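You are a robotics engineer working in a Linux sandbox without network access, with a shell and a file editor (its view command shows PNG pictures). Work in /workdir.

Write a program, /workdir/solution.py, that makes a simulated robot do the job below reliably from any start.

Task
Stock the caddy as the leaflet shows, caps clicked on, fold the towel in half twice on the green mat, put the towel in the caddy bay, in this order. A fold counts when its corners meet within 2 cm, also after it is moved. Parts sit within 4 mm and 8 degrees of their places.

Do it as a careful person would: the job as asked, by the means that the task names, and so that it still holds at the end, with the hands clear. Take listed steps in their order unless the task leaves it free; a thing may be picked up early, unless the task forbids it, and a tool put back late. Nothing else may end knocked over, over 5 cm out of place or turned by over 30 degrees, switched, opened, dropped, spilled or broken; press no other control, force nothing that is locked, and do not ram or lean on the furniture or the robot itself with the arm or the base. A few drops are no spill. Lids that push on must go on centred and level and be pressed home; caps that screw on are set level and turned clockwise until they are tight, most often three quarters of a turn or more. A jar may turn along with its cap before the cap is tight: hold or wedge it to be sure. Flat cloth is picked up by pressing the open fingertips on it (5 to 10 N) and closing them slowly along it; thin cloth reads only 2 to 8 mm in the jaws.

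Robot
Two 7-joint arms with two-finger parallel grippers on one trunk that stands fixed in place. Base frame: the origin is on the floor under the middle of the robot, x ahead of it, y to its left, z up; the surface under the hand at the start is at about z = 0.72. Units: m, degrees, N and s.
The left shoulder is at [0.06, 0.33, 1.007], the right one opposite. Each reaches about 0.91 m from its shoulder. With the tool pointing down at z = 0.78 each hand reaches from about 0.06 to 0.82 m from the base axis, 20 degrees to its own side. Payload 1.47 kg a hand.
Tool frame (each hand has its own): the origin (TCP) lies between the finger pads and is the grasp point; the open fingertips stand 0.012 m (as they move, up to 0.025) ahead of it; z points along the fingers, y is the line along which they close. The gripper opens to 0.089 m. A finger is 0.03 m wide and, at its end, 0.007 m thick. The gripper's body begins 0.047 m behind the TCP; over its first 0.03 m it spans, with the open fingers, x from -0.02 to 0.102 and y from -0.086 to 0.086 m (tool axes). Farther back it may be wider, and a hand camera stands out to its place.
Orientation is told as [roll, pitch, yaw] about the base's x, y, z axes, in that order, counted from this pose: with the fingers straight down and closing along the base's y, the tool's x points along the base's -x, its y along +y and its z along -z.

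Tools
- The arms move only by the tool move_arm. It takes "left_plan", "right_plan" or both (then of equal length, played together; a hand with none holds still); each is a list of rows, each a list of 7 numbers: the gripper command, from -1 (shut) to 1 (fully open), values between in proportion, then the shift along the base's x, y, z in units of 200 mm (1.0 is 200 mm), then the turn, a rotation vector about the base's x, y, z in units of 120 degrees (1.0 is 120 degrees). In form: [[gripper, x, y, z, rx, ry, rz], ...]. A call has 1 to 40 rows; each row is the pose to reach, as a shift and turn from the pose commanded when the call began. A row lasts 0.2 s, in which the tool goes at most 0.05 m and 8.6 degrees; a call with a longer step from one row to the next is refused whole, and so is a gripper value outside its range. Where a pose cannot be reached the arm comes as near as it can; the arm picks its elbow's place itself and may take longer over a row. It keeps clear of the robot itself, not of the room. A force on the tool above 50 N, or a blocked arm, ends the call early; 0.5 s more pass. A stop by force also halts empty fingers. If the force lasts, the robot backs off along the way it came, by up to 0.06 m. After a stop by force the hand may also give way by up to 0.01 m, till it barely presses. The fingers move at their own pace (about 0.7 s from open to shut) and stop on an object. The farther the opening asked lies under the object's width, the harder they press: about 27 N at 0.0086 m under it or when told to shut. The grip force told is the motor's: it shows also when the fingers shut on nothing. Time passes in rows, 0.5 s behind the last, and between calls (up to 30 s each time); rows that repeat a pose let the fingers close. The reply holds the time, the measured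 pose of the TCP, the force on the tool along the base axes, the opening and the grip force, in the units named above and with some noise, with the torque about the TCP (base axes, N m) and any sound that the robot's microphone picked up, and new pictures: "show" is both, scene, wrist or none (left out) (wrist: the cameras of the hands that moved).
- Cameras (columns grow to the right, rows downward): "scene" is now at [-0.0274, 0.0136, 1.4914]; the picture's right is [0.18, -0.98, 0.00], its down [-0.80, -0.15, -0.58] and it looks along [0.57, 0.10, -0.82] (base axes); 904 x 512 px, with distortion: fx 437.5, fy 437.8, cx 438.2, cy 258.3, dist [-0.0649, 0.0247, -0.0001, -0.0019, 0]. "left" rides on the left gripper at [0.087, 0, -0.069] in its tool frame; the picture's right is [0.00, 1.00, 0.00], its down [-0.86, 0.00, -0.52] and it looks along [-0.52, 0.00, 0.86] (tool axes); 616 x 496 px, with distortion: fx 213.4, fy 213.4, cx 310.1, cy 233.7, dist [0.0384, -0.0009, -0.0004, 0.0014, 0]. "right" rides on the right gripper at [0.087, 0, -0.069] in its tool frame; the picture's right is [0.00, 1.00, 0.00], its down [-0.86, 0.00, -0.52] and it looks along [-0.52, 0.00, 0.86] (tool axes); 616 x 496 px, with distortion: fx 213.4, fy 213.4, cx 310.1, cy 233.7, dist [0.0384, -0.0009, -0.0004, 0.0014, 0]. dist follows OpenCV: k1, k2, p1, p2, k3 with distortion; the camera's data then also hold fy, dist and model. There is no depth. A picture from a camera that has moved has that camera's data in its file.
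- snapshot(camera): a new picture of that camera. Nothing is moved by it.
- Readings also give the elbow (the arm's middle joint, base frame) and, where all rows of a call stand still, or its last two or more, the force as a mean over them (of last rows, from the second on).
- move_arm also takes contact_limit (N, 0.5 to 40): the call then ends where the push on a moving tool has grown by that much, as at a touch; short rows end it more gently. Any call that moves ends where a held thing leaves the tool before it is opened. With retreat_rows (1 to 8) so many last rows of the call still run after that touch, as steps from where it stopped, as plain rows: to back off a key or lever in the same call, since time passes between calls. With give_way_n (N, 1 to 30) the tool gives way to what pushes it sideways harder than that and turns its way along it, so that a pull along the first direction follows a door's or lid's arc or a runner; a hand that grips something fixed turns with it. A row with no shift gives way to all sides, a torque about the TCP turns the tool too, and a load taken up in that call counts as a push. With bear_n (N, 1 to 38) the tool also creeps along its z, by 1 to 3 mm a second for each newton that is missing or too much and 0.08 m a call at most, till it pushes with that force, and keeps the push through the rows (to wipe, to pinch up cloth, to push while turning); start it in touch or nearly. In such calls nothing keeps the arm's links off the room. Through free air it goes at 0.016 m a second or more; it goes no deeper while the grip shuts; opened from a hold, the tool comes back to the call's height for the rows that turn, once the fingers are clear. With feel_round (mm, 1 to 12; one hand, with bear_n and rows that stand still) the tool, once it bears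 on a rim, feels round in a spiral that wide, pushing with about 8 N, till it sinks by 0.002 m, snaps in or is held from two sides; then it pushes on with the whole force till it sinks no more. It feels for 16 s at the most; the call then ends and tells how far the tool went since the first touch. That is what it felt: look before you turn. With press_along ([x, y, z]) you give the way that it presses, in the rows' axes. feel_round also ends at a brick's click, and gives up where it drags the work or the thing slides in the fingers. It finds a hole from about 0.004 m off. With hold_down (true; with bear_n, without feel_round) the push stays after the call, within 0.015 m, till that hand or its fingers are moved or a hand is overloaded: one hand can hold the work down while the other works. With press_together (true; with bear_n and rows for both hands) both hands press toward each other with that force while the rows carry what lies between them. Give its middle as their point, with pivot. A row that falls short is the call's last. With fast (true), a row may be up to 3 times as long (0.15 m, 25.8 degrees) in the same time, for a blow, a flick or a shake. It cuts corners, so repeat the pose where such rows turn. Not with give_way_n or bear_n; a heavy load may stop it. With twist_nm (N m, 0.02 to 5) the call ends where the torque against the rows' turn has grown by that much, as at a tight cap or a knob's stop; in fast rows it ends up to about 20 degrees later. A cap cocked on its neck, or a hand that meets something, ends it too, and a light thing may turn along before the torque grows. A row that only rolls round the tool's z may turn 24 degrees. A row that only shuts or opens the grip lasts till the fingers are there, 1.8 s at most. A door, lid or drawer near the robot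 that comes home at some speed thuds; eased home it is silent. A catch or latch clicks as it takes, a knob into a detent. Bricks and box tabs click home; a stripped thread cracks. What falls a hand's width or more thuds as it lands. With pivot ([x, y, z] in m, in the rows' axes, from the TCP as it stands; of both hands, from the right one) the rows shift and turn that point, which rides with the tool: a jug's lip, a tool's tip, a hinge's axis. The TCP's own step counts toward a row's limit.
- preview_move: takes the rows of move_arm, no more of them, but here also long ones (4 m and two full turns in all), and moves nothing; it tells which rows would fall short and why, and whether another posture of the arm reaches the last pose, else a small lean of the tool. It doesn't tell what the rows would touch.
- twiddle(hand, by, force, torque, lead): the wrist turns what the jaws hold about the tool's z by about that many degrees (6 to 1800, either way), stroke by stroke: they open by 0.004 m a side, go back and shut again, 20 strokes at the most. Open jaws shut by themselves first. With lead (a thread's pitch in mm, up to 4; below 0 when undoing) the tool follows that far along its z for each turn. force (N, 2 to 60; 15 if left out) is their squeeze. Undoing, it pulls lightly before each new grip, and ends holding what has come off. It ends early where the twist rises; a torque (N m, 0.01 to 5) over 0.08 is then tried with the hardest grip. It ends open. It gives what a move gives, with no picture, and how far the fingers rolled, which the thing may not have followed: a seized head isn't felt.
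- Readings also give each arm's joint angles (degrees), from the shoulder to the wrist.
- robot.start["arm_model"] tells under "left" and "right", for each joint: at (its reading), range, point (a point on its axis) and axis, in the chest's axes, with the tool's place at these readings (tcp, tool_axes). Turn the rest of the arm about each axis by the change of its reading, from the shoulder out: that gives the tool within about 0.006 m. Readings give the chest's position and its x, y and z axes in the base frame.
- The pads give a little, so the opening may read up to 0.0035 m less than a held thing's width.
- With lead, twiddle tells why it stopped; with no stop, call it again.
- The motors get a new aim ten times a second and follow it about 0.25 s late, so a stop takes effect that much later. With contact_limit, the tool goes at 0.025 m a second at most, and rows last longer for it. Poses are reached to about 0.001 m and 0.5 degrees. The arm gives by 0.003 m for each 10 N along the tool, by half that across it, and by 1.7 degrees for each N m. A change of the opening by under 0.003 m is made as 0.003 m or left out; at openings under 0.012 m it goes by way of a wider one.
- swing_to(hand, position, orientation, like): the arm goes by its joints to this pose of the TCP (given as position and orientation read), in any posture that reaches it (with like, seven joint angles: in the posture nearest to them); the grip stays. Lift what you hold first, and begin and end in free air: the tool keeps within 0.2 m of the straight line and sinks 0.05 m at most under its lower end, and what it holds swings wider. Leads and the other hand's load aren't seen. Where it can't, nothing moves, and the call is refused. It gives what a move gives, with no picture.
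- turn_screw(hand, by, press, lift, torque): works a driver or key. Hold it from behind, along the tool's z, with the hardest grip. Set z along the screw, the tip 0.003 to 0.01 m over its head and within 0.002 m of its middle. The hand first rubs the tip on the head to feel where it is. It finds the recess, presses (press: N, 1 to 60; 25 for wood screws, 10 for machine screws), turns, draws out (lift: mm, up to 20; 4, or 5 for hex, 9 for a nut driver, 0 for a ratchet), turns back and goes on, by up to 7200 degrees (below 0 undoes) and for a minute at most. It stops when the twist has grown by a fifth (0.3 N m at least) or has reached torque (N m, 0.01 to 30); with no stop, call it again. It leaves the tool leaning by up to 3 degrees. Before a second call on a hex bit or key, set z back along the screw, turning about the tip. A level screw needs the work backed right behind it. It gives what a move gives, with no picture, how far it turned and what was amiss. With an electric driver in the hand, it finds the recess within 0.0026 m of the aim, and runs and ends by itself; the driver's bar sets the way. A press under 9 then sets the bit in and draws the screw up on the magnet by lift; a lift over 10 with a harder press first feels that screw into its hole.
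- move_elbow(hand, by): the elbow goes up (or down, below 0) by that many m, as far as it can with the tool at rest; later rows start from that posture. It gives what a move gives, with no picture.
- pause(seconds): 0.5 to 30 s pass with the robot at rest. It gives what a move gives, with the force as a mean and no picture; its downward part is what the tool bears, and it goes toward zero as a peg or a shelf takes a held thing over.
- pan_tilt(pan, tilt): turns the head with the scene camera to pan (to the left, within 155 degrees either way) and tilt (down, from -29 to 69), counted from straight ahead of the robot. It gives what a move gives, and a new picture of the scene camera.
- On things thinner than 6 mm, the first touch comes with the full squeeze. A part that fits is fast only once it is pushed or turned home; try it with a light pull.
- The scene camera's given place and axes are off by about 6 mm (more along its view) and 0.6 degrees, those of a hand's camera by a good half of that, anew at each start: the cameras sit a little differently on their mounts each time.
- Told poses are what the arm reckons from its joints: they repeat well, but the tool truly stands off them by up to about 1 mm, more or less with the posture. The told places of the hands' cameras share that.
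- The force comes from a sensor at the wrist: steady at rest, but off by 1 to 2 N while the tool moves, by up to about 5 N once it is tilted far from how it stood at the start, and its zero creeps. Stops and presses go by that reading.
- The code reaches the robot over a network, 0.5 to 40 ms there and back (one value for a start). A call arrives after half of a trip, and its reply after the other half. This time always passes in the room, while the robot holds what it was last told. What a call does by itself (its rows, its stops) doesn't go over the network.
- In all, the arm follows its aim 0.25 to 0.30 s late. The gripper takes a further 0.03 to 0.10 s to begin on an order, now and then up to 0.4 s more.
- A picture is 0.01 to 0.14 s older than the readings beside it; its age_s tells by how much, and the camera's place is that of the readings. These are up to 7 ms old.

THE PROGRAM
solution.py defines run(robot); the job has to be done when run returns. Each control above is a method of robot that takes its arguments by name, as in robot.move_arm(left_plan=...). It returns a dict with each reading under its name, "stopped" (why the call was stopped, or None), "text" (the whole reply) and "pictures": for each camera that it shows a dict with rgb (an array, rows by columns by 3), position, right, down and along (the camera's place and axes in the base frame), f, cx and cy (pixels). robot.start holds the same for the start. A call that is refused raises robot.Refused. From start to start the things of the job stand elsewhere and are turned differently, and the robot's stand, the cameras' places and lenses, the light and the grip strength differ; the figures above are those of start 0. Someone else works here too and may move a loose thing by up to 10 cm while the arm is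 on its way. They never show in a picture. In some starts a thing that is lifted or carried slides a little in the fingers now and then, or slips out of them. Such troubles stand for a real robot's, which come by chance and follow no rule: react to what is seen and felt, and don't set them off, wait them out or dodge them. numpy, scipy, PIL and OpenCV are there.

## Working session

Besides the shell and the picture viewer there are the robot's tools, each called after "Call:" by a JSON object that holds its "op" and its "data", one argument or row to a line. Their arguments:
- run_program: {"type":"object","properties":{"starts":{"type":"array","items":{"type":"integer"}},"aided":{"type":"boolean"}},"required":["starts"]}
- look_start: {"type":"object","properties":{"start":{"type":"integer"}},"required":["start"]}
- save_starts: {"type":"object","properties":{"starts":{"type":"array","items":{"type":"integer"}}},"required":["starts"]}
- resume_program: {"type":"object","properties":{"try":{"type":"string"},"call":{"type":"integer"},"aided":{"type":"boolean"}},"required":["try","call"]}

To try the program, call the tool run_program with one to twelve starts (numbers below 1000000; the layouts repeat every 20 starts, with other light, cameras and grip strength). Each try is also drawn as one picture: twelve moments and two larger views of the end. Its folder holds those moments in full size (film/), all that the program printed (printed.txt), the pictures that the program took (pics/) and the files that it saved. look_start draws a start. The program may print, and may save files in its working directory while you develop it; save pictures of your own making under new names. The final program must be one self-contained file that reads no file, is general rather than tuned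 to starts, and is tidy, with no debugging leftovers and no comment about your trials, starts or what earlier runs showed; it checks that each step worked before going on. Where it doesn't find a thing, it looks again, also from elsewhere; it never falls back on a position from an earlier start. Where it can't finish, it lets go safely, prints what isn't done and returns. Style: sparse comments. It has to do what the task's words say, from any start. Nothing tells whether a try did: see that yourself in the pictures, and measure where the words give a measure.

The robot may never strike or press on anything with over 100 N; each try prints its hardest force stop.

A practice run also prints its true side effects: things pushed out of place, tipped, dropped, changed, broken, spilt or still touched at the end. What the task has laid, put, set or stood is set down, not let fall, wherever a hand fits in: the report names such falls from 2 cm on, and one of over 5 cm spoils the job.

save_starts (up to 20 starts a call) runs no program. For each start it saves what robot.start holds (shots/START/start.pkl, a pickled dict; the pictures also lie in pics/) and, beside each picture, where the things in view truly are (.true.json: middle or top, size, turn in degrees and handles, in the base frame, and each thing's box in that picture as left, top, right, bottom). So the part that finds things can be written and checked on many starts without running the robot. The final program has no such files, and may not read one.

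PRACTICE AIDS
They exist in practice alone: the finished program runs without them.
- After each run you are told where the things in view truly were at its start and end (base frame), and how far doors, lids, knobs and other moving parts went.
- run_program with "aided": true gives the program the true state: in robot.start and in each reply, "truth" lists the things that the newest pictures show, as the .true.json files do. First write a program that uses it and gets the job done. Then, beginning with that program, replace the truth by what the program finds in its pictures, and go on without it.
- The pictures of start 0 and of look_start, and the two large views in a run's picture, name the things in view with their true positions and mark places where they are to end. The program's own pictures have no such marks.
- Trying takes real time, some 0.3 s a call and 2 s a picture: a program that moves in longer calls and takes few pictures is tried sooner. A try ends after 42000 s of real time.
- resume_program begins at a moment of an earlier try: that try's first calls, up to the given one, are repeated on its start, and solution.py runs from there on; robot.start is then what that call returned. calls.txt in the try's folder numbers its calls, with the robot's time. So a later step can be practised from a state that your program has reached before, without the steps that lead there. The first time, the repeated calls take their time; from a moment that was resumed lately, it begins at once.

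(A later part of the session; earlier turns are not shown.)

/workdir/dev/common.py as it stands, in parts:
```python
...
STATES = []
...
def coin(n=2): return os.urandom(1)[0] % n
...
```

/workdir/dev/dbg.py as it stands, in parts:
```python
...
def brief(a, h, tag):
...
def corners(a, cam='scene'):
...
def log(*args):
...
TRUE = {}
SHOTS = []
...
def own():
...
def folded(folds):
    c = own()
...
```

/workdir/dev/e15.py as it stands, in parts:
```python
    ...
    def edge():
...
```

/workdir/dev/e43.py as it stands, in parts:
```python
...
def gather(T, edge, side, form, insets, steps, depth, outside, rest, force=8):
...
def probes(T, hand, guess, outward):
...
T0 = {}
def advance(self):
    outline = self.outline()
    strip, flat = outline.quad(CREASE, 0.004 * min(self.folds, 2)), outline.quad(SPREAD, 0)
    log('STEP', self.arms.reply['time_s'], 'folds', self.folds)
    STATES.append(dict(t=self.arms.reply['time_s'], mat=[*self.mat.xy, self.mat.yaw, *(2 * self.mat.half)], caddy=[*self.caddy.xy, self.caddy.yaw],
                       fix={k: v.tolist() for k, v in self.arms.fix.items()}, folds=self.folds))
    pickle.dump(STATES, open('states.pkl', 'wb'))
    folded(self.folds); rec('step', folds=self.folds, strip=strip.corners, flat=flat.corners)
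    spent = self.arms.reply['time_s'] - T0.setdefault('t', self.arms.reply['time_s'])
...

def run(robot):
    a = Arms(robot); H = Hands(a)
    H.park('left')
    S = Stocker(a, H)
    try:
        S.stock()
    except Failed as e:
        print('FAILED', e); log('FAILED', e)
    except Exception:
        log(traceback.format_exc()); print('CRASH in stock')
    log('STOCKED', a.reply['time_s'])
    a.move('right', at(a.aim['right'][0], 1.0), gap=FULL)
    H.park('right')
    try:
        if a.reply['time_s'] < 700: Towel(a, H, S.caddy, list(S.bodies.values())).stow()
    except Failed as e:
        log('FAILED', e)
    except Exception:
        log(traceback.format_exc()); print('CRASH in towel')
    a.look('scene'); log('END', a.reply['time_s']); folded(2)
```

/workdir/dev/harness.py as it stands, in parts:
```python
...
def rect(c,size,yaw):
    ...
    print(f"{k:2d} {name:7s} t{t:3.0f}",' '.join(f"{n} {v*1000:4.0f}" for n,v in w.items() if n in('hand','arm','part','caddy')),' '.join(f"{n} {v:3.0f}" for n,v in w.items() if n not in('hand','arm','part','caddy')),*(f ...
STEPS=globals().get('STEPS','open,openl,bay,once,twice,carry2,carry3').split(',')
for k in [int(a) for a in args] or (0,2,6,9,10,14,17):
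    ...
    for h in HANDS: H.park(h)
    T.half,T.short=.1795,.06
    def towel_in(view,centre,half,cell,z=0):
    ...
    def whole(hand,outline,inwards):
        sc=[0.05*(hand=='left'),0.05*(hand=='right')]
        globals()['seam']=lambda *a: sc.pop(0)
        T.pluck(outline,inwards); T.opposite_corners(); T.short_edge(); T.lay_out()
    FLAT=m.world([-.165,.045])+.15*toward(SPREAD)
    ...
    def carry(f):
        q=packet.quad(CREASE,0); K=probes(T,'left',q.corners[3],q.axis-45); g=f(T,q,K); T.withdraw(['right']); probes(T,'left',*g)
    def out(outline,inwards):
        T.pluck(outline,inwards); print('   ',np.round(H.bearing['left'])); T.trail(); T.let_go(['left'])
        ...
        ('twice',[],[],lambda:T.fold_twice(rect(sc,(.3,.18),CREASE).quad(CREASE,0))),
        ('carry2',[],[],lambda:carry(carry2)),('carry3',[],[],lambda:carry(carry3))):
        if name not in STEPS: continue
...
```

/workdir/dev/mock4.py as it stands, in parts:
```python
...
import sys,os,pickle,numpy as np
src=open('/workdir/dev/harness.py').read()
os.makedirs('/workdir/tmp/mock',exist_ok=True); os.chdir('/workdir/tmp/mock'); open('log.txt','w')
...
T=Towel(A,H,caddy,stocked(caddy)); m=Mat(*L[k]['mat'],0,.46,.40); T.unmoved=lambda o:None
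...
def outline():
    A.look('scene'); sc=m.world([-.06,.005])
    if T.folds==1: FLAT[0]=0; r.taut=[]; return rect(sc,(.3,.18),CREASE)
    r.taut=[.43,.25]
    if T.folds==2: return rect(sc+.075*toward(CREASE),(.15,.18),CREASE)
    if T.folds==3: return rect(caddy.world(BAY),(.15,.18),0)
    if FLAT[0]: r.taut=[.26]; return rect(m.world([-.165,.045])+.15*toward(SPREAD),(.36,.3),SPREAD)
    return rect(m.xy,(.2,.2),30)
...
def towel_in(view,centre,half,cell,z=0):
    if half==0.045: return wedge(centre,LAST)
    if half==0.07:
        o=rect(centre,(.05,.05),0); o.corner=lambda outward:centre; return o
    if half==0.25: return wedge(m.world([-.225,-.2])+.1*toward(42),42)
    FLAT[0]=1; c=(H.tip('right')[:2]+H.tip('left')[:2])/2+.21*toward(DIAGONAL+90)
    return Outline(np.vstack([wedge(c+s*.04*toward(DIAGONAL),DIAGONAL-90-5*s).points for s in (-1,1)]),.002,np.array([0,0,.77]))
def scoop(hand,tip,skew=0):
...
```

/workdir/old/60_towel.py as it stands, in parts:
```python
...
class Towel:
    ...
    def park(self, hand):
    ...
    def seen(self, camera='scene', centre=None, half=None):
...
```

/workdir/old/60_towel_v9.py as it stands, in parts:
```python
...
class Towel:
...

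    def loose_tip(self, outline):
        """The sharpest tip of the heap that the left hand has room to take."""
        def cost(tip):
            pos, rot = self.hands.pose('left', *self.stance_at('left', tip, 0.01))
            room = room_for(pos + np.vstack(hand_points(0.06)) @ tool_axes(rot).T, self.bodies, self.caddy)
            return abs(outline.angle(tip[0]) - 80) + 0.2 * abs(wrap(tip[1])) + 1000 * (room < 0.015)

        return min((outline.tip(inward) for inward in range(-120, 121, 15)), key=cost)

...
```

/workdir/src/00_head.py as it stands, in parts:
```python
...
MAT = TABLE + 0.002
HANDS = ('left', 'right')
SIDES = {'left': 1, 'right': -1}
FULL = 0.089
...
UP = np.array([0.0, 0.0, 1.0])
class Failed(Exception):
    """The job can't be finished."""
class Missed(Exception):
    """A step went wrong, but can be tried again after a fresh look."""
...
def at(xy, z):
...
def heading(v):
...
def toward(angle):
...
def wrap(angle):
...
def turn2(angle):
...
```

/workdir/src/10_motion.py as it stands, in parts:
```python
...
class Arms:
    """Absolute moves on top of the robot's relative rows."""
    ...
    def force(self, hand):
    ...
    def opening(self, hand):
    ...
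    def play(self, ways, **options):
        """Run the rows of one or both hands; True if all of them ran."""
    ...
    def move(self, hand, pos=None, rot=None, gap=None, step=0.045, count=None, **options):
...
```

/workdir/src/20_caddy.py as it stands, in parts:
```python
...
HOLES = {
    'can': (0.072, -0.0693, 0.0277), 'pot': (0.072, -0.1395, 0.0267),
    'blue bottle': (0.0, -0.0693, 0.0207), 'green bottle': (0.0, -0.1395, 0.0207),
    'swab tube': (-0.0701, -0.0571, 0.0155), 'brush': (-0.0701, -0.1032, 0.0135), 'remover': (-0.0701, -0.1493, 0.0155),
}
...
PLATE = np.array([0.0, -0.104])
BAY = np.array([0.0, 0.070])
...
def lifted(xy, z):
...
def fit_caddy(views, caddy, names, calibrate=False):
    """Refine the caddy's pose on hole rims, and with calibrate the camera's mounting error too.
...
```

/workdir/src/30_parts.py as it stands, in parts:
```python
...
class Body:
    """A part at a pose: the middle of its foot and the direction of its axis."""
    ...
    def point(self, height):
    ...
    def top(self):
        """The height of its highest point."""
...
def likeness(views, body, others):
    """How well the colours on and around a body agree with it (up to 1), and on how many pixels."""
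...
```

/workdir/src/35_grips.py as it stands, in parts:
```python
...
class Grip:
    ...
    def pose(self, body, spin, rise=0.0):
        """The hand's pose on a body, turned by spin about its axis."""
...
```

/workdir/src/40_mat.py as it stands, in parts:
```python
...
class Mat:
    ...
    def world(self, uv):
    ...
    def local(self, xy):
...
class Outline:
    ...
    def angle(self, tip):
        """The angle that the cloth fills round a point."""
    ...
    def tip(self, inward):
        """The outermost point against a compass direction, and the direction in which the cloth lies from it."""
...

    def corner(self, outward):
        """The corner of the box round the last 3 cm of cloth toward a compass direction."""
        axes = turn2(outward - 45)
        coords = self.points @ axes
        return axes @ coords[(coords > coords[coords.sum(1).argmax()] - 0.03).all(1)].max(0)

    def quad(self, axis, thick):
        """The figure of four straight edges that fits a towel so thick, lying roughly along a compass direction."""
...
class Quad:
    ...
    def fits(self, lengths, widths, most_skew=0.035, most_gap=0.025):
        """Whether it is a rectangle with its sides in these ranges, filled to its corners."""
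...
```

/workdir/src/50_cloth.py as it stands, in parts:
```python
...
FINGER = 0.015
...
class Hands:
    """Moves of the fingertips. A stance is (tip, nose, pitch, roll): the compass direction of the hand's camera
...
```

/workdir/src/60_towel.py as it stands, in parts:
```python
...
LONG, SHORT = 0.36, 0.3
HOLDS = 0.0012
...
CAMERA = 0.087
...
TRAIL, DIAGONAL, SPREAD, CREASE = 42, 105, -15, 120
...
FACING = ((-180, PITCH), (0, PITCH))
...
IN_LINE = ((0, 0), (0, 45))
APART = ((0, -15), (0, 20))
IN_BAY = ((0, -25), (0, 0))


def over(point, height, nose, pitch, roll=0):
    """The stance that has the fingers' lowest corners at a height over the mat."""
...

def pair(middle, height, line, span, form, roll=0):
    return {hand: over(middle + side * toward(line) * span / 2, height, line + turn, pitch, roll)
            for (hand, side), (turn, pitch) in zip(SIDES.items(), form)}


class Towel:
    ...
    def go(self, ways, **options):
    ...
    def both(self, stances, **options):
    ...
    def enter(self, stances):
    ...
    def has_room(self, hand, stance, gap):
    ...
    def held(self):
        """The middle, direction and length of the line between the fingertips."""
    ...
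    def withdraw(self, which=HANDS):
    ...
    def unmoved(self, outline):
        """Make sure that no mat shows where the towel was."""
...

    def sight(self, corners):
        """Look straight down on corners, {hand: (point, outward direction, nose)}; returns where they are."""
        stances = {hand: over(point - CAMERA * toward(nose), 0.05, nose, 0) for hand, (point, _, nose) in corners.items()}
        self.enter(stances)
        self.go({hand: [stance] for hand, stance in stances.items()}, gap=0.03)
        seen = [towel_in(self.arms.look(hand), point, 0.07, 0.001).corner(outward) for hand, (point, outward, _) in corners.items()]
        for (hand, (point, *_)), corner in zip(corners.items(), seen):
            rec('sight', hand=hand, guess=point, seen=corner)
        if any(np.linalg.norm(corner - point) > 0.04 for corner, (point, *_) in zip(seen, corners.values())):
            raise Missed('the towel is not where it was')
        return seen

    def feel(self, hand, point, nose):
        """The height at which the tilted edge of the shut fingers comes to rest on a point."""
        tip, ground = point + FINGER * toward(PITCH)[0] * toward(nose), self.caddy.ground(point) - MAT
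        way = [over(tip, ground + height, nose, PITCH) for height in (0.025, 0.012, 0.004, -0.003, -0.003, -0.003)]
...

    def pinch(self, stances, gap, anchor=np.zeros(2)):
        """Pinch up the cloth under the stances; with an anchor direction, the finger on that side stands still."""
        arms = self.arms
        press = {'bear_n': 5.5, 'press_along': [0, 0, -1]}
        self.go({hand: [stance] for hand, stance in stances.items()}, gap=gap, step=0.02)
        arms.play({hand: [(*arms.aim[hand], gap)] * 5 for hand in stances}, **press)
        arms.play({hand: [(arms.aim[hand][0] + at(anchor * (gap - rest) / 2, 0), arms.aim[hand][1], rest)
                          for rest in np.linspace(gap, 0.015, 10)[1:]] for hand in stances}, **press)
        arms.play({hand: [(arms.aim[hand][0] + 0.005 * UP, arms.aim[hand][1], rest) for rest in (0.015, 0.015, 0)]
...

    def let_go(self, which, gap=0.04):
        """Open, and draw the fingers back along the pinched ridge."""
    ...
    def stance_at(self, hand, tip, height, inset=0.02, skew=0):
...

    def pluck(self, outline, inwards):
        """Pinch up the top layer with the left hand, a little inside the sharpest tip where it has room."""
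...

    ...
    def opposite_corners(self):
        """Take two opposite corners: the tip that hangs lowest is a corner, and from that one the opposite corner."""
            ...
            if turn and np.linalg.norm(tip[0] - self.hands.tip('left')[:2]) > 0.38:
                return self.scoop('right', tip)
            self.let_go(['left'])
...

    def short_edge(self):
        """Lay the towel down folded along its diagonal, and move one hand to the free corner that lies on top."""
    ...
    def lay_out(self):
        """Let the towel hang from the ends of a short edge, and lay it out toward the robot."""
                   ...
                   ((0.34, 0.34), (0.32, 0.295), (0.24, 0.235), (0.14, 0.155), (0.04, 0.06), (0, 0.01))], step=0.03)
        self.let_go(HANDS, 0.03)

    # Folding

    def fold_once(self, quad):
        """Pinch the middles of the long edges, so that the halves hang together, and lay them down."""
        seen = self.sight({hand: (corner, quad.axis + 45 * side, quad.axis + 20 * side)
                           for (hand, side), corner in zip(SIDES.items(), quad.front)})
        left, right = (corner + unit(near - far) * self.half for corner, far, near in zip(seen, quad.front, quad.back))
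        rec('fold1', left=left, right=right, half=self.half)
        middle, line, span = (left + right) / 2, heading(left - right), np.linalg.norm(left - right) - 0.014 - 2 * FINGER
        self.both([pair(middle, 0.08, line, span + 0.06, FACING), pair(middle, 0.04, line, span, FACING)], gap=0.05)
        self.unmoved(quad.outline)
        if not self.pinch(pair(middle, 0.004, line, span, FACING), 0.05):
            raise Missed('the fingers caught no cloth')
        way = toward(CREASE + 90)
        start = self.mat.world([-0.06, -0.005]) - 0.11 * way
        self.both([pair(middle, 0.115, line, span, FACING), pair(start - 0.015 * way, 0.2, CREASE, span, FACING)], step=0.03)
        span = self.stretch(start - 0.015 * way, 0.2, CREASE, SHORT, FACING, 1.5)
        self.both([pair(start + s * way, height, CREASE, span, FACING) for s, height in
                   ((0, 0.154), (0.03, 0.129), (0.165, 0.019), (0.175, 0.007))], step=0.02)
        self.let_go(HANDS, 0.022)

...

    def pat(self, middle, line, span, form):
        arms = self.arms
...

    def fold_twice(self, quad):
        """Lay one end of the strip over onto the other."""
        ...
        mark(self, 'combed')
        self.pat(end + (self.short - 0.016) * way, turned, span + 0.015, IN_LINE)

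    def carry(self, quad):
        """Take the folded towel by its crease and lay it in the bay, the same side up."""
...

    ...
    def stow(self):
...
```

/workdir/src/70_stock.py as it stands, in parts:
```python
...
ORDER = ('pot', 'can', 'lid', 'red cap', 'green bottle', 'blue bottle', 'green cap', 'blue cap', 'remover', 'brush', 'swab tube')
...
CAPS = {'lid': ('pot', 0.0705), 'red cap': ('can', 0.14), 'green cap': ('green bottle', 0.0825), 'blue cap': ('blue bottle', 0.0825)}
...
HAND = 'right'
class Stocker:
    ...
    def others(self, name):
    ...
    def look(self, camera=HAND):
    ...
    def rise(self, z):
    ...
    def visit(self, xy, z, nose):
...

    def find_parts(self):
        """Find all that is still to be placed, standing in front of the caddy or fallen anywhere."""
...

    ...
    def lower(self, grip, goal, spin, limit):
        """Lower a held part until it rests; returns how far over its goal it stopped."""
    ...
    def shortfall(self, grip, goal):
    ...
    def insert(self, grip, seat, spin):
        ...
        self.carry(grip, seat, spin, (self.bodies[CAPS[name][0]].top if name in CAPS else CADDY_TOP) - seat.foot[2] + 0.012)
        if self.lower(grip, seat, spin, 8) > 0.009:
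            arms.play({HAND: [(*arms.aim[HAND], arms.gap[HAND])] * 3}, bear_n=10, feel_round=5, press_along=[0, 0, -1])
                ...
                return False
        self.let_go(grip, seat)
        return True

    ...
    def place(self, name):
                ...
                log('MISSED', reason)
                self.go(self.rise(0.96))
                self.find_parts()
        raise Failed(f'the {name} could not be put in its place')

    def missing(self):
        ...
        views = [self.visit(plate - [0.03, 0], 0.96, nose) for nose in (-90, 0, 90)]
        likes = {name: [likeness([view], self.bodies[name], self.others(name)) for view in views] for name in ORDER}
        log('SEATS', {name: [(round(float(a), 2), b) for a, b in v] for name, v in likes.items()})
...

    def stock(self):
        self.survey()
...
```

```bash
cd /workdir && cp src/60_towel.py old/60_towel_v10.py && cp src/70_stock.py old/70_stock_v10.py && python3 - <<'EOF'
import re
p='/workdir/src/60_towel.py'; s=open(p).read()
def sub(a,b,cnt=1):
    global s
    assert s.count(a)>=1,a
    s=s.replace(a,b,cnt)
def cut(start,end,new):
    global s
    i=s.index(start); j=s.index(end,i); s=s[:i]+new+s[j:]
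sub("APART = ((0, -15), (0, 20))\nIN_BAY = ((0, -25), (0, 0))\n","UPRIGHT = ((-135, 0), (-45, 0))\nIN_BAY = ((0, -26), (0, 10))\nDOWN = [0, 0, -1]\n")
sub('''def pair(middle''','''def resting(point, height, nose, pitch):
    """The stance that has the lowest edge of the shut fingers over a point."""
    return over(point + np.sign(pitch) * FINGER * toward(pitch)[0] * toward(nose), height, nose, pitch)


def pair(middle''')
sub("def sight(self, corners):","def sight(self, corners, window=0.03):")
sub(".corner(outward) for hand",".corner(outward, window) for hand")
cut("    def feel(self","    def pinch(self",'''    def press(self, stances, force, shifts=None, gaps=(0, 0)):
        """Press the fingertips on the cloth; they may then be shifted along it, or opened from one gap to another."""
        hands = self.hands
        self.enter(stances)
        self.go({hand: [(tip + 0.04 * UP, *bearing)] for hand, (tip, *bearing) in stances.items()}, gap=gaps[0])
        self.go({hand: [(tip + 0.006 * UP,)] for hand, (tip, *_) in stances.items()}, step=0.02)
        shares = np.r_[np.zeros(8), np.linspace(0, 1, 9), 1] if shifts or gaps[1] else np.zeros(10)
        self.arms.play({hand: [(self.arms.aim[hand][0] + at(shifts[hand], 0) * share if shifts else self.arms.aim[hand][0],
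                                self.arms.aim[hand][1], np.interp(share, (0, 1), gaps)) for share in shares] for hand in stances},
                       bear_n=force, press_along=DOWN)
        log('   press', self.arms.reply['time_s'], {h: (round(1000 * (hands.tip(h)[2] - stances[h][0][2]), 1), self.arms.force(h).tolist()) for h in stances})
        hands.go({hand: [(hands.tip(hand) + (0.035 + 0.001 * force) * UP,)] for hand in stances}, step=0.02)

''')
sub("def pinch(self, stances, gap, anchor=np.zeros(2)):","def pinch(self, stances, gap, anchor=np.zeros(2), force=5.5):")
sub("press = {'bear_n': 5.5, 'press_along': [0, 0, -1]}","press = {'bear_n': force, 'press_along': DOWN}")
sub("        arms.play({hand: [(*arms.aim[hand], gap)] * 5 for hand in stances}, **press)\n","        arms.play({hand: [(*arms.aim[hand], gap)] * 5 for hand in stances}, **press)\n        rec('bear', f={h: arms.force(h) for h in stances}, m={h: arms.reply[h + '_moment'] for h in stances}, pose={h: arms.pose(h) for h in stances}, force=force)\n")
sub('''    def pluck(self''','''    def loose_tip(self, outline):
        """The sharpest tip of the towel that the left hand has room to take."""
        tips = (outline.tip(inward) for inward in range(-120, 121, 15))
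        tips = sorted(tips, key=lambda tip: abs(outline.angle(tip[0]) - 80) + 0.2 * abs(wrap(tip[1])))
        return next((tip for tip in tips if self.has_room('left', self.stance_at('left', tip, 0.005), 0.06)), tips[0])

    def pluck(self''')
sub("return self.scoop('right', tip)","return self.scoop('right', tip, np.clip(TRAIL - 7 - tip[1], 0, 25))")
sub('''        self.let_go(HANDS, 0.03)

''','''        self.let_go(HANDS, 0.03)
        mark(self, 'laid out', 'both')
        for inset, gaps in ((0.045, (0.03, 0.07)), (0.008, (0.02, 0.06)), (-0.012, (0, 0))):
            self.press(pair(end + inset * 0.707 * way, 0, SPREAD + 90, span - inset * 1.414, UPRIGHT), 5 if gaps[1] else 8, gaps=gaps)
            mark(self, 'smoothed', 'both')

''')
cut("        seen = self.sight({hand: (corner, quad.axis + 45","        way = toward(CREASE + 90)",'''        seen = self.sight({hand: (corner, quad.axis + 45 * side, quad.axis + 20 * side)
                           for (hand, side), corner in zip(SIDES.items(), quad.front)}, 0.06)
        line = heading(seen[0] - seen[1])
        ends = [corner + self.half * toward(line + 90) for corner in seen]
        self.both([pair(np.mean(ends, 0), 0.05, line, SHORT - 0.02, FACING)], gap=0.05)
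        for end, (hand, side) in zip(ends, SIDES.items()):
            out, along = ((towel_in(self.arms.look(hand), end, 0.04, 0.001).points - end) @ turn2(line) * side).T
            end += side * toward(line) * min(out[np.abs(along - finger) < 0.004].max(initial=-0.04) for finger in (-0.028, 0.028))
        rec('fold1', left=ends[0], right=ends[1], half=self.half, force=self.force)
        middle, span = np.mean(ends, 0), np.linalg.norm(ends[0] - ends[1]) - 0.02 - 2 * FINGER
        self.unmoved(quad.outline)
        self.both([pair(middle, 0.04, line, span, FACING)])
        if not self.pinch(pair(middle, 0.004, line, span, FACING), 0.05, force=self.force):
            raise Missed('the fingers caught no cloth')
        mark(self, 'pinched', 'both')
''')
cut("    def pat(self","    def fold_twice",'''    def slide_top(self, corners, goals):
        """Slide the strip's top layer so that its two corners go to their goals, pulling rather than pushing it."""
        line = heading(corners[0] - corners[1])
        turn, outward = turn2(heading(goals[0] - goals[1]) - line), toward(line - 90)
        spots = [corner - 0.03 * side * toward(line) - (0.035 if (goal - corner) @ outward > -0.005 else 0.11) * outward
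                 for corner, goal, side in zip(corners, goals, SIDES.values())]
        self.press({hand: resting(spot, 0, line + nose, pitch) for hand, spot, (nose, pitch) in zip(HANDS, spots, FACING)}, 5,
                   {hand: goals.mean(0) + turn @ (spot - corners.mean(0)) - spot for hand, spot in zip(HANDS, spots)})

''')
sub("        self.pat(end + (self.short - 0.016) * way, turned, span + 0.015, IN_LINE)","        self.press(pair(end + (self.short - 0.016) * way, 0.005, turned, span + 0.015, IN_LINE), 18)\n        mark(self, 'patted')")
cut("    def carry(self, quad)","    def advance(self)",'''    def gather(self, edge, insets, steps, depth, outside, rest):
        """Gather all layers of the packet's left edge between the fingers of both hands; the inner fingers stand still."""
        arms, hands = self.arms, self.hands
        line, gap = heading(edge[0] - edge[1]), depth + outside
        way = toward(line - 90)
        feet = {hand: end - side * toward(line) * (inset + FINGER * toward(pitch)[0]) + depth * way
                for (hand, side), end, inset, (_, pitch) in zip(SIDES.items(), edge, insets, IN_LINE)}

        def stance(hand, gap, height):
            index = HANDS.index(hand)
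            return over(feet[hand] - gap / 2 * way, height, line, IN_LINE[index][1], -math.degrees(math.atan2(steps[index], gap + 0.007)))

        self.go({'left': [(at(hands.tip('left'), MAT + 0.06),), stance('left', gap, 0.05)]}, gap=gap)
        self.enter({'right': over(feet['right'] - gap / 2 * way - 0.05 * toward(line), 0, line, IN_LINE[1][1])})
        self.go({hand: [stance(hand, gap, 0.04)] for hand in HANDS}, gap=gap)
        self.go({hand: [stance(hand, gap, 0.002)] for hand in HANDS}, step=0.02)
        press = {'bear_n': 8, 'press_along': DOWN}
        arms.play({hand: [(*arms.aim[hand], gap)] * 7 for hand in HANDS}, **press)
        gaps, rows = np.linspace(gap, rest, 12), {}
        for hand in HANDS:
            (pos, rot), poses = arms.aim[hand], [hands.pose(hand, *stance(hand, left, 0)) for left in (*gaps, rest)]
            rows[hand] = [(pos + pose[0] - poses[0][0], pose[1] * poses[0][1].inv() * rot, late) for pose, late in zip(poses[1:], gaps)]
        arms.play(rows, **press)
        arms.play({hand: [(arms.aim[hand][0] + 0.005 * UP, arms.aim[hand][1], left) for left in (rest, rest, 0)] for hand in HANDS})
        hands.go({hand: [(hands.tip(hand) + 0.02 * UP,)] for hand in HANDS}, step=0.015)
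        self.holding = {hand for hand in HANDS if arms.opening(hand) >= HOLDS}
        mark(self, 'gathered', line=line)
        if len(self.holding) < 2:
            raise Missed('the fingers caught no cloth')

    def carry(self, quad, corner):
        """Take the folded towel by the edge that its corners end, and lay it in the bay, the same side up."""
        self.gather(np.array([corner, corner + quad.corners[0] - quad.corners[3]]), (0.012, 0.035), (0.0035, 0.0055), 0.054, 0.016, 0.013)
        middle, line, span = self.held()
        across = (self.caddy.yaw + 90) % 180
        way, into = toward(across + 90), toward(line - 90)
        bay = self.caddy.world(BAY) + ((middle - corner) @ toward(line) + 0.086) * toward(across)
        self.both([pair(middle + s * into, height, line, span, IN_LINE) for s, height in ((0.03, 0.075), (0.06, 0.125), (0.07, 0.19))]
                  + [pair(bay - 0.06 * way + s * toward(across), height, across, span, IN_BAY) for s, height in ((0.12, 0.19), (0, 0.16))], step=0.03)
        mark(self, 'hang', 'scene')
        self.both([pair(bay + s * way, height, across, span, IN_BAY) for s, height in
                   ((-0.075, 0.105), (-0.06, 0.088), (-0.02, 0.055), (0.015, 0.022), (0.022, 0.008))], step=0.015)
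        mark(self, 'laid')
        self.holding = set()
        self.arms.play({hand: [(*self.arms.aim[hand], 0.045)] for hand in HANDS})
        self.both([pair(bay + s * way, height, across, span, IN_BAY) for s, height in ((0.026, 0.03), (0.03, 0.08))], step=0.015)
        mark(self, 'released')
        self.press(pair(bay + 0.04 * way, 0.012, across, span, IN_BAY), 8)
        self.both([pair(bay, 0.26, across, span + 0.04, IN_BAY)])
        return self.caddy.world(BAY) + 0.07 * way + 0.085 * toward(across), across + 45

''')
open(p,'w').write(s)

p='/workdir/src/40_mat.py'; s=open(p).read()
sub('''    def corner(self, outward):
        """The corner of the box round the last 3 cm of cloth toward a compass direction."""''','''    def corner(self, outward, window):
        """The corner of the box round the last stretch of cloth toward a compass direction."""''')
sub("coords[coords.sum(1).argmax()] - 0.03)","coords[coords.sum(1).argmax()] - window)")
open(p,'w').write(s)

p='/workdir/src/70_stock.py'; s=open(p).read()
sub('''    def find_parts(self):''','''    def follow_caddy(self):
        """Look at the empty holes again, in case the caddy has shifted with all that stands in it."""
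        plate, old = self.caddy.world(PLATE), self.caddy
        views = [self.visit(plate - [0.05, 0], 0.95, nose) for nose in (-90, 0, 90)]
        empty = [name for name in HOLES if name not in self.placed]
        caddy, _, share = fit_caddy(views, old, empty) if empty else (old, None, 0)
        log('caddy again', (1000 * (caddy.world(PLATE) - plate)).round(1), round(caddy.yaw - old.yaw, 2), share)
        if share > 0.2 and np.linalg.norm(caddy.world(PLATE) - plate) > 0.0015:
            self.caddy = caddy
            for name in self.placed:
                self.bodies[name] = Body(name, at(caddy.world(old.local(self.bodies[name].foot[:2])), self.bodies[name].foot[2]))

    def find_parts(self):''')
cut("        if self.lower(grip, seat, spin, 8) > 0.009:","        self.let_go(grip, seat)",'''        play = 0.009 if name in CAPS else 0.018
        if self.lower(grip, seat, spin, 8) > play and name in self.misfits:
            arms.play({HAND: [(*arms.aim[HAND], arms.gap[HAND])] * 3}, bear_n=10, feel_round=4, press_along=[0, 0, -1])
            brief(arms, HAND, '   felt')
        if self.shortfall(grip, seat) > play:
            return False
''')
sub('''                self.go(self.rise(0.96))
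                self.find_parts()''','''                self.go(self.rise(0.96))
                if name in self.misfits:
                    self.follow_caddy()
                self.find_parts()''')
cut("        likes = {name: [likeness","    def stock(self)",'''        likes = {name: max(likeness([view], self.bodies[name], self.others(name))[0] for view in views) for name in ORDER}
        log('SEATS', {name: round(float(like), 2) for name, like in likes.items()})
        # The pot is all but hidden under its lid, and the brush shows little more than its bristles.
        return [name for name in ORDER if name != 'pot' and likes[name] < (0.1 if name == 'brush' else 0.3)]

''')
open(p,'w').write(s)
EOF
cat > dev/e44.py <<'EOF'

EVENTS = []
def rec(tag, **values):
    c = own()
    EVENTS.append(dict(tag=tag, t=TRUE.get('now'), c=c, towel=TRUE.get('towel'), shot=len(SHOTS) - 1, **values))
    pickle.dump(EVENTS, open('events.pkl', 'wb'))
def mark(T, tag, cam='right', **values):
    a = T.arms
    for one in (HANDS if cam == 'both' else [cam]): a.look(one)
    rec(tag, o=[a.opening(h) for h in HANDS], tips=[T.hands.tip(h) for h in HANDS], **values)
    c = own(); D = 1000 * np.linalg.norm(c[:, None] - c[None], axis=2)
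    log('  ', tag, a.reply['time_s'], np.sort(D[np.triu_indices(4, 1)]).round().astype(int).tolist(), 'z', (1000 * (c[:, 2] - MAT)).round().astype(int).tolist(), [a.opening(h) for h in HANDS])
def spread(xy=False):
    c = own()[:, :2 if xy else 3]
    return np.sort(1000 * np.linalg.norm(c[:, None] - c[None], axis=2)[np.triu_indices(4, 1)])
def close_ups(T, quad, tag):
    line = quad.axis
    T.go({h: [over(c - s * 0.02 * toward(line) - CAMERA * toward(line + nose), 0.05, line + nose, 0)]
          for (h, s), c, (nose, _) in zip(SIDES.items(), quad.corners[[3, 2]], FACING)}, gap=0.03)
    mark(T, tag, 'both', quad=quad.corners, top=T.top, low=T.low)
def align(T, quad):
    T.enter({h: over(c + s * 0.07 * toward(quad.axis), 0, quad.axis + nose, 0) for (h, s), c, (nose, _) in zip(SIDES.items(), quad.corners[[3, 2]], FACING)})
    for k in range(4):
        close_ups(T, quad, 'strip')
        c = own()[:, :2]; top, low = c[T.top], c[T.low]
        log('   ALIGN', ((low - top) @ turn2(quad.axis - 90) * 1000).round().astype(int).tolist())
        if np.linalg.norm(top - low, axis=1).max() < 0.008 or k == 3: break
        T.slide_top(top, low)
    line = quad.axis
    T.press({h: resting(p - s * 0.017 * toward(line) - 0.017 * toward(line - 90), 0, line + nose, pitch)
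             for (h, s), p, (nose, pitch) in zip(SIDES.items(), top, FACING)}, 10)
    close_ups(T, quad, 'strip patted')
def groom(T, quad):
    for k in range(3):
        (K,) = T.sight({'left': (quad.corners[3], quad.axis - 45, quad.axis - 45)})
        mark(T, 'packet', 'left', K=K, top=T.top, low=T.low, quad=quad.corners)
        c = own()[:, :2]; four = c[T.low[1]]; rest = c[[T.low[0], *T.top]]; d = rest.mean(0) - four; line = quad.axis - 90
        log('   GROOM', ((c[[T.top[0], T.top[1], T.low[1]]] - c[T.low[0]]) @ turn2(quad.axis) * 1000).round().astype(int).tolist())
        if k == 2 or np.linalg.norm(d) < 0.008 or d @ toward(quad.axis) < 0: return K
        middle = four - 0.035 * toward(quad.axis) - 0.085 * toward(line)
        st = pair(middle, 0.003, line, 0.12, IN_LINE)
        T.go({'left': [(st['left'][0] + 0.05 * UP, *st['left'][1:])]})
        T.enter(pair(middle, 0, line, 0.22, IN_LINE))
        T.press(st, 5, {h: 1.2 * d for h in HANDS})
        T.withdraw(['right'])
T0 = {}
def advance(self):
    outline = self.outline()
    strip, flat = outline.quad(CREASE, 0.004 * min(self.folds, 2)), outline.quad(SPREAD, 0)
    log('STEP', self.arms.reply['time_s'], 'folds', self.folds)
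    STATES.append(dict(t=self.arms.reply['time_s'], mat=[*self.mat.xy, self.mat.yaw, *(2 * self.mat.half)], caddy=[*self.caddy.xy, self.caddy.yaw],
                       fix={k: v.tolist() for k, v in self.arms.fix.items()}, folds=self.folds))
    pickle.dump(STATES, open('states.pkl', 'wb'))
    folded(self.folds); rec('step', folds=self.folds, strip=strip.corners, flat=flat.corners)
    spent = self.arms.reply['time_s'] - T0.setdefault('t', self.arms.reply['time_s'])
    if spent > 470: raise Failed('time')
    self.half, self.short, self.force = 0.1775, 0.052, (5.5, 9)[coin()]
    if self.folds == 2 and strip.fits((0.12, 0.19), (0.15, 0.22), .06, .04):
        K = groom(self, strip)
        guess, outward = self.carry(strip, K)
        self.withdraw(['right'])
        (K,) = self.sight({'left': (guess, outward, outward - 180)})
        mark(self, 'bay', 'left', K=K, top=self.top, low=self.low, outward=outward)
        return True
    if self.folds == 1 and strip.fits((0.25, 0.33), (0.14, 0.215), .05, .04):
        align(self, strip); self.withdraw(); self.folds = 1.5
        return False
    if self.folds == 1.5 and strip.fits((0.25, 0.33), (0.14, 0.215), .05, .04):
        self.fold_twice(strip)
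        self.folds = 2
        return False
    folds, self.folds = self.folds, 0
    if flat.fits((0.305, 0.38), (0.25, 0.315), 0.05, 0.04) and flat.sides[3] > 0.27:
        c = own()[:, :2]; self.top, self.low = ([int(np.linalg.norm(c - p, axis=1).argmin()) for p in side] for side in (flat.front, flat.back))
        self.fold_once(flat)
        self.folds = 1
        return False
    if spent > 200: raise Failed('time')
    if folds: self.pluck(outline, [CREASE - 225])
    else: self.scoop('left', self.loose_tip(outline))
    self.opposite_corners()
    self.short_edge()
    self.lay_out()
    return False
Towel.advance = advance
ROUNDS = 30

def run(robot):
    a = Arms(robot); H = Hands(a)
    H.park('left')
    S = Stocker(a, H)
    try:
        S.stock()
        if coin(3) == 0: S.placed = set(ORDER[:8]); S.follow_caddy()
    except Failed as e:
        print('FAILED', e); log('FAILED', e)
    except Exception:
        log(traceback.format_exc()); print('CRASH in stock')
    log('STOCKED', a.reply['time_s'])
    a.move('right', at(a.aim['right'][0], 1.0), gap=FULL)
    H.park('right')
    try:
        if a.reply['time_s'] < 600: Towel(a, H, S.caddy, list(S.bodies.values())).stow()
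    except Failed as e:
        log('FAILED', e)
    except Exception:
        log(traceback.format_exc()); print('CRASH in towel')
    a.look('scene'); log('END', a.reply['time_s']); folded(2)
EOF
sed -i "s/        if coin(3) == 0: S.placed = set(ORDER\[:8\]); S.follow_caddy()\n//" dev/e44.py; python3 - <<'EOF'
p='/workdir/dev/e44.py'; s=open(p).read()
s=s.replace("        if coin(3) == 0: S.placed = set(ORDER[:8]); S.follow_caddy()\n","")
s=s.replace("def run(robot):","""_place = Stocker.place
def _placed(self, name):
    if name in ('lid', 'blue cap') and coin(3) == 0: self.follow_caddy()
    return _place(self, name)
Stocker.place = _placed

def run(robot):""")
open(p,'w').write(s)
p='/workdir/dev/harness.py'; s=open(p).read()
s=s.replace("e43.py","e44.py").replace("o.corner=lambda outward:centre; return o","o.corner=lambda outward,w:centre; return o\n        if half==0.04: return rect(FLAT,(.36,.3),SPREAD)")
s=s.replace("T.half,T.short=.1795,.06","T.half,T.short,T.force,T.top,T.low=.1795,.052,5,[0,1],[2,3]")
s=s.replace("T.pluck(outline,inwards); T.opposite","T.scoop('left',T.loose_tip(outline)); T.opposite")
s=s.replace("q=packet.quad(CREASE,0); K=probes(T,'left',q.corners[3],q.axis-45); g=f(T,q,K); T.withdraw(['right']); probes(T,'left',*g)","q=packet.quad(CREASE,0); globals()['own']=lambda:lifted(np.array([q.corners[3]]*3+[q.corners[3]-.015*toward(CREASE)]),MAT); K=groom(T,q); g=T.carry(q,K); T.withdraw(['right']); T.sight({'left':(*g,g[1]-180)})")
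s=s.replace("('carry2',[],[],lambda:carry(carry2)),('carry3',[],[],lambda:carry(carry3))","('align',[],[],al),('carry',[],[],lambda:carry(0))")
s=s.replace("    def out(outline","""    def al():
        q=rect(sc,(.3,.18),CREASE).quad(CREASE,0); globals()['own']=lambda:lifted(np.array([*q.corners[[3,2]],q.corners[3],q.corners[2]+.03*toward(30)]),MAT); align(T,q)
    def out(outline""").replace("twice,carry2,carry3'","align,twice,carry'").replace("open,openl,bay,once,align","open,once,align")
open(p,'w').write(s)
p='/workdir/dev/mock4.py'; s=open(p).read()
s=s.replace("o.corner=lambda outward:centre; return o","o.corner=lambda outward,w:centre; return o\n    if half==0.04: return rect(m.world([-.165,.045])+.15*toward(SPREAD),(.36,.3),SPREAD)").replace("if T.folds==1:","if T.folds in (1,1.5):")
open(p,'w').write(s)
EOF
dev/mks.sh dev/e44.py; cd dev; python3 harness.py 0 2 6 10 17 | cut -c1-230
```

```text
2167 solution.py
 0 open    t126 hand   19 arm  189 part  165 caddy   29 j7 148 j4  54 ik   0 j6  65 tiltl  29 tiltr  41 caddy@r[9,-16,2] hand@r[-16,-6,2]
 0 once    t 36 hand  115 arm  263 part  167 caddy   25 j7 142 j4  46 ik   0 j6  40 tiltl  25 tiltr  50 caddy@r[-4,-17,3]
 0 twice   t 40 hand   85 arm  158 part  198 caddy   21 j7 133 j4  40 ik   0 j6  40 tiltl   5 tiltr  49 caddy@r[-5,-15,1]
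 0 align   t 48 hand   99 arm  340 part  171 caddy   52 j7 126 j4  37 ik   9 j6  40 tiltl  25 tiltr  40 ik@r[6, -6, 3]
 0 carry   t 87 hand   35 arm   82 part   22 caddy   14 j7  92 j4  42 ik   0 j6  40 tiltl  26 tiltr  49 part@r[9,-37,5] caddy@l[6,-26,1]
 2 open    t126 hand   12 arm  188 part  202 caddy   59 j7 140 j4  55 ik   0 j6  64 tiltl  27 tiltr  30 hand@r[-16,-6,3]
 2 once    t 35 hand   95 arm  237 part  202 caddy   55 j7 137 j4  55 ik   0 j6  40 tiltl  25 tiltr  37
 2 twice   t 40 hand   85 arm  196 part  231 caddy   34 j7 162 j4  77 ik   0 j6  40 tiltl   5 tiltr  45
 2 align   t 48 hand   94 arm  335 part  220 caddy   80 j7 123 j4  30 ik   0 j6  40 tiltl  25 tiltr  29
 2 carry   t 87 hand   33 arm  104 part   22 caddy   14 j7 110 j4  57 ik   0 j6  40 tiltl  26 tiltr  47 part@r[10,-40,5] caddy@l[6,-29,1]
 6 open    t127 hand   12 arm  192 part  185 caddy   41 j7 131 j4  43 ik   1 j6  72 tiltl  41 tiltr  36 hand@r[-16,-6,3] ik@l[-16, 7, 8]
 6 once    t 36 hand  100 arm  249 part  184 caddy   37 j7 124 j4  53 ik   0 j6  49 tiltl  25 tiltr  41
 6 twice   t 40 hand   69 arm  211 part  214 caddy   18 j7 122 j4  58 ik   0 j6  71 tiltl   5 tiltr  45 caddy@r[-5,-15,1]
 6 align   t 48 hand   87 arm  327 part  239 caddy   61 j7 110 j4  38 ik   6 j6  40 tiltl  25 tiltr  31 ik@r[6, -6, 3]
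 6 carry   t 87 hand   33 arm  129 part   22 caddy   12 j7 119 j4  46 ik   0 j6  45 tiltl  43 tiltr  47 part@r[8,-38,5] caddy@l[4,-28,1]
10 open    t127 hand   23 arm  201 part  171 caddy   22 j7 142 j4  46 ik   0 j6  65 tiltl  42 tiltr  51 caddy@r[9,-16,2] hand@r[-16,-6,2]
10 once    t 36 hand  124 arm  287 part  178 caddy   42 j7 132 j4  23 ik   0 j6  43 tiltl  25 tiltr  60
10 twice   t 40 hand   85 arm  178 part  214 caddy   35 j7 125 j4  42 ik   0 j6  58 tiltl   5 tiltr  46
10 align   t 48 hand   94 arm  333 part  171 caddy   43 j7 113 j4  26 ik  12 j6  40 tiltl  25 tiltr  49 ik@r[6, -6, 3]
10 carry   t 87 hand   35 arm   85 part   24 caddy   14 j7  99 j4  42 ik   0 j6  42 tiltl  37 tiltr  48 part@r[12,-38,7] caddy@l[7,-28,1]
17 open    t126 hand   12 arm  193 part  206 caddy   47 j7 127 j4  51 ik   1 j6  71 tiltl  27 tiltr  25 hand@r[-16,-6,4] ik@r[-13, -12, 7]
17 once    t 36 hand   95 arm  240 part  189 caddy   43 j7 128 j4  57 ik   0 j6  40 tiltl  25 tiltr  27
17 twice   t 40 hand   85 arm  231 part  217 caddy   29 j7 145 j4  73 ik   0 j6  86 tiltl   5 tiltr  45 caddy@r[-5,-15,1]
17 align   t 48 hand   95 arm  335 part  261 caddy   71 j7 115 j4  57 ik   0 j6  40 tiltl  25 tiltr  25
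17 carry   t 87 hand   34 arm  152 part   22 caddy   14 j7 139 j4  52 ik   0 j6  40 tiltl  36 tiltr  47 part@r[10,-39,5] caddy@l[6,-28,1]
```

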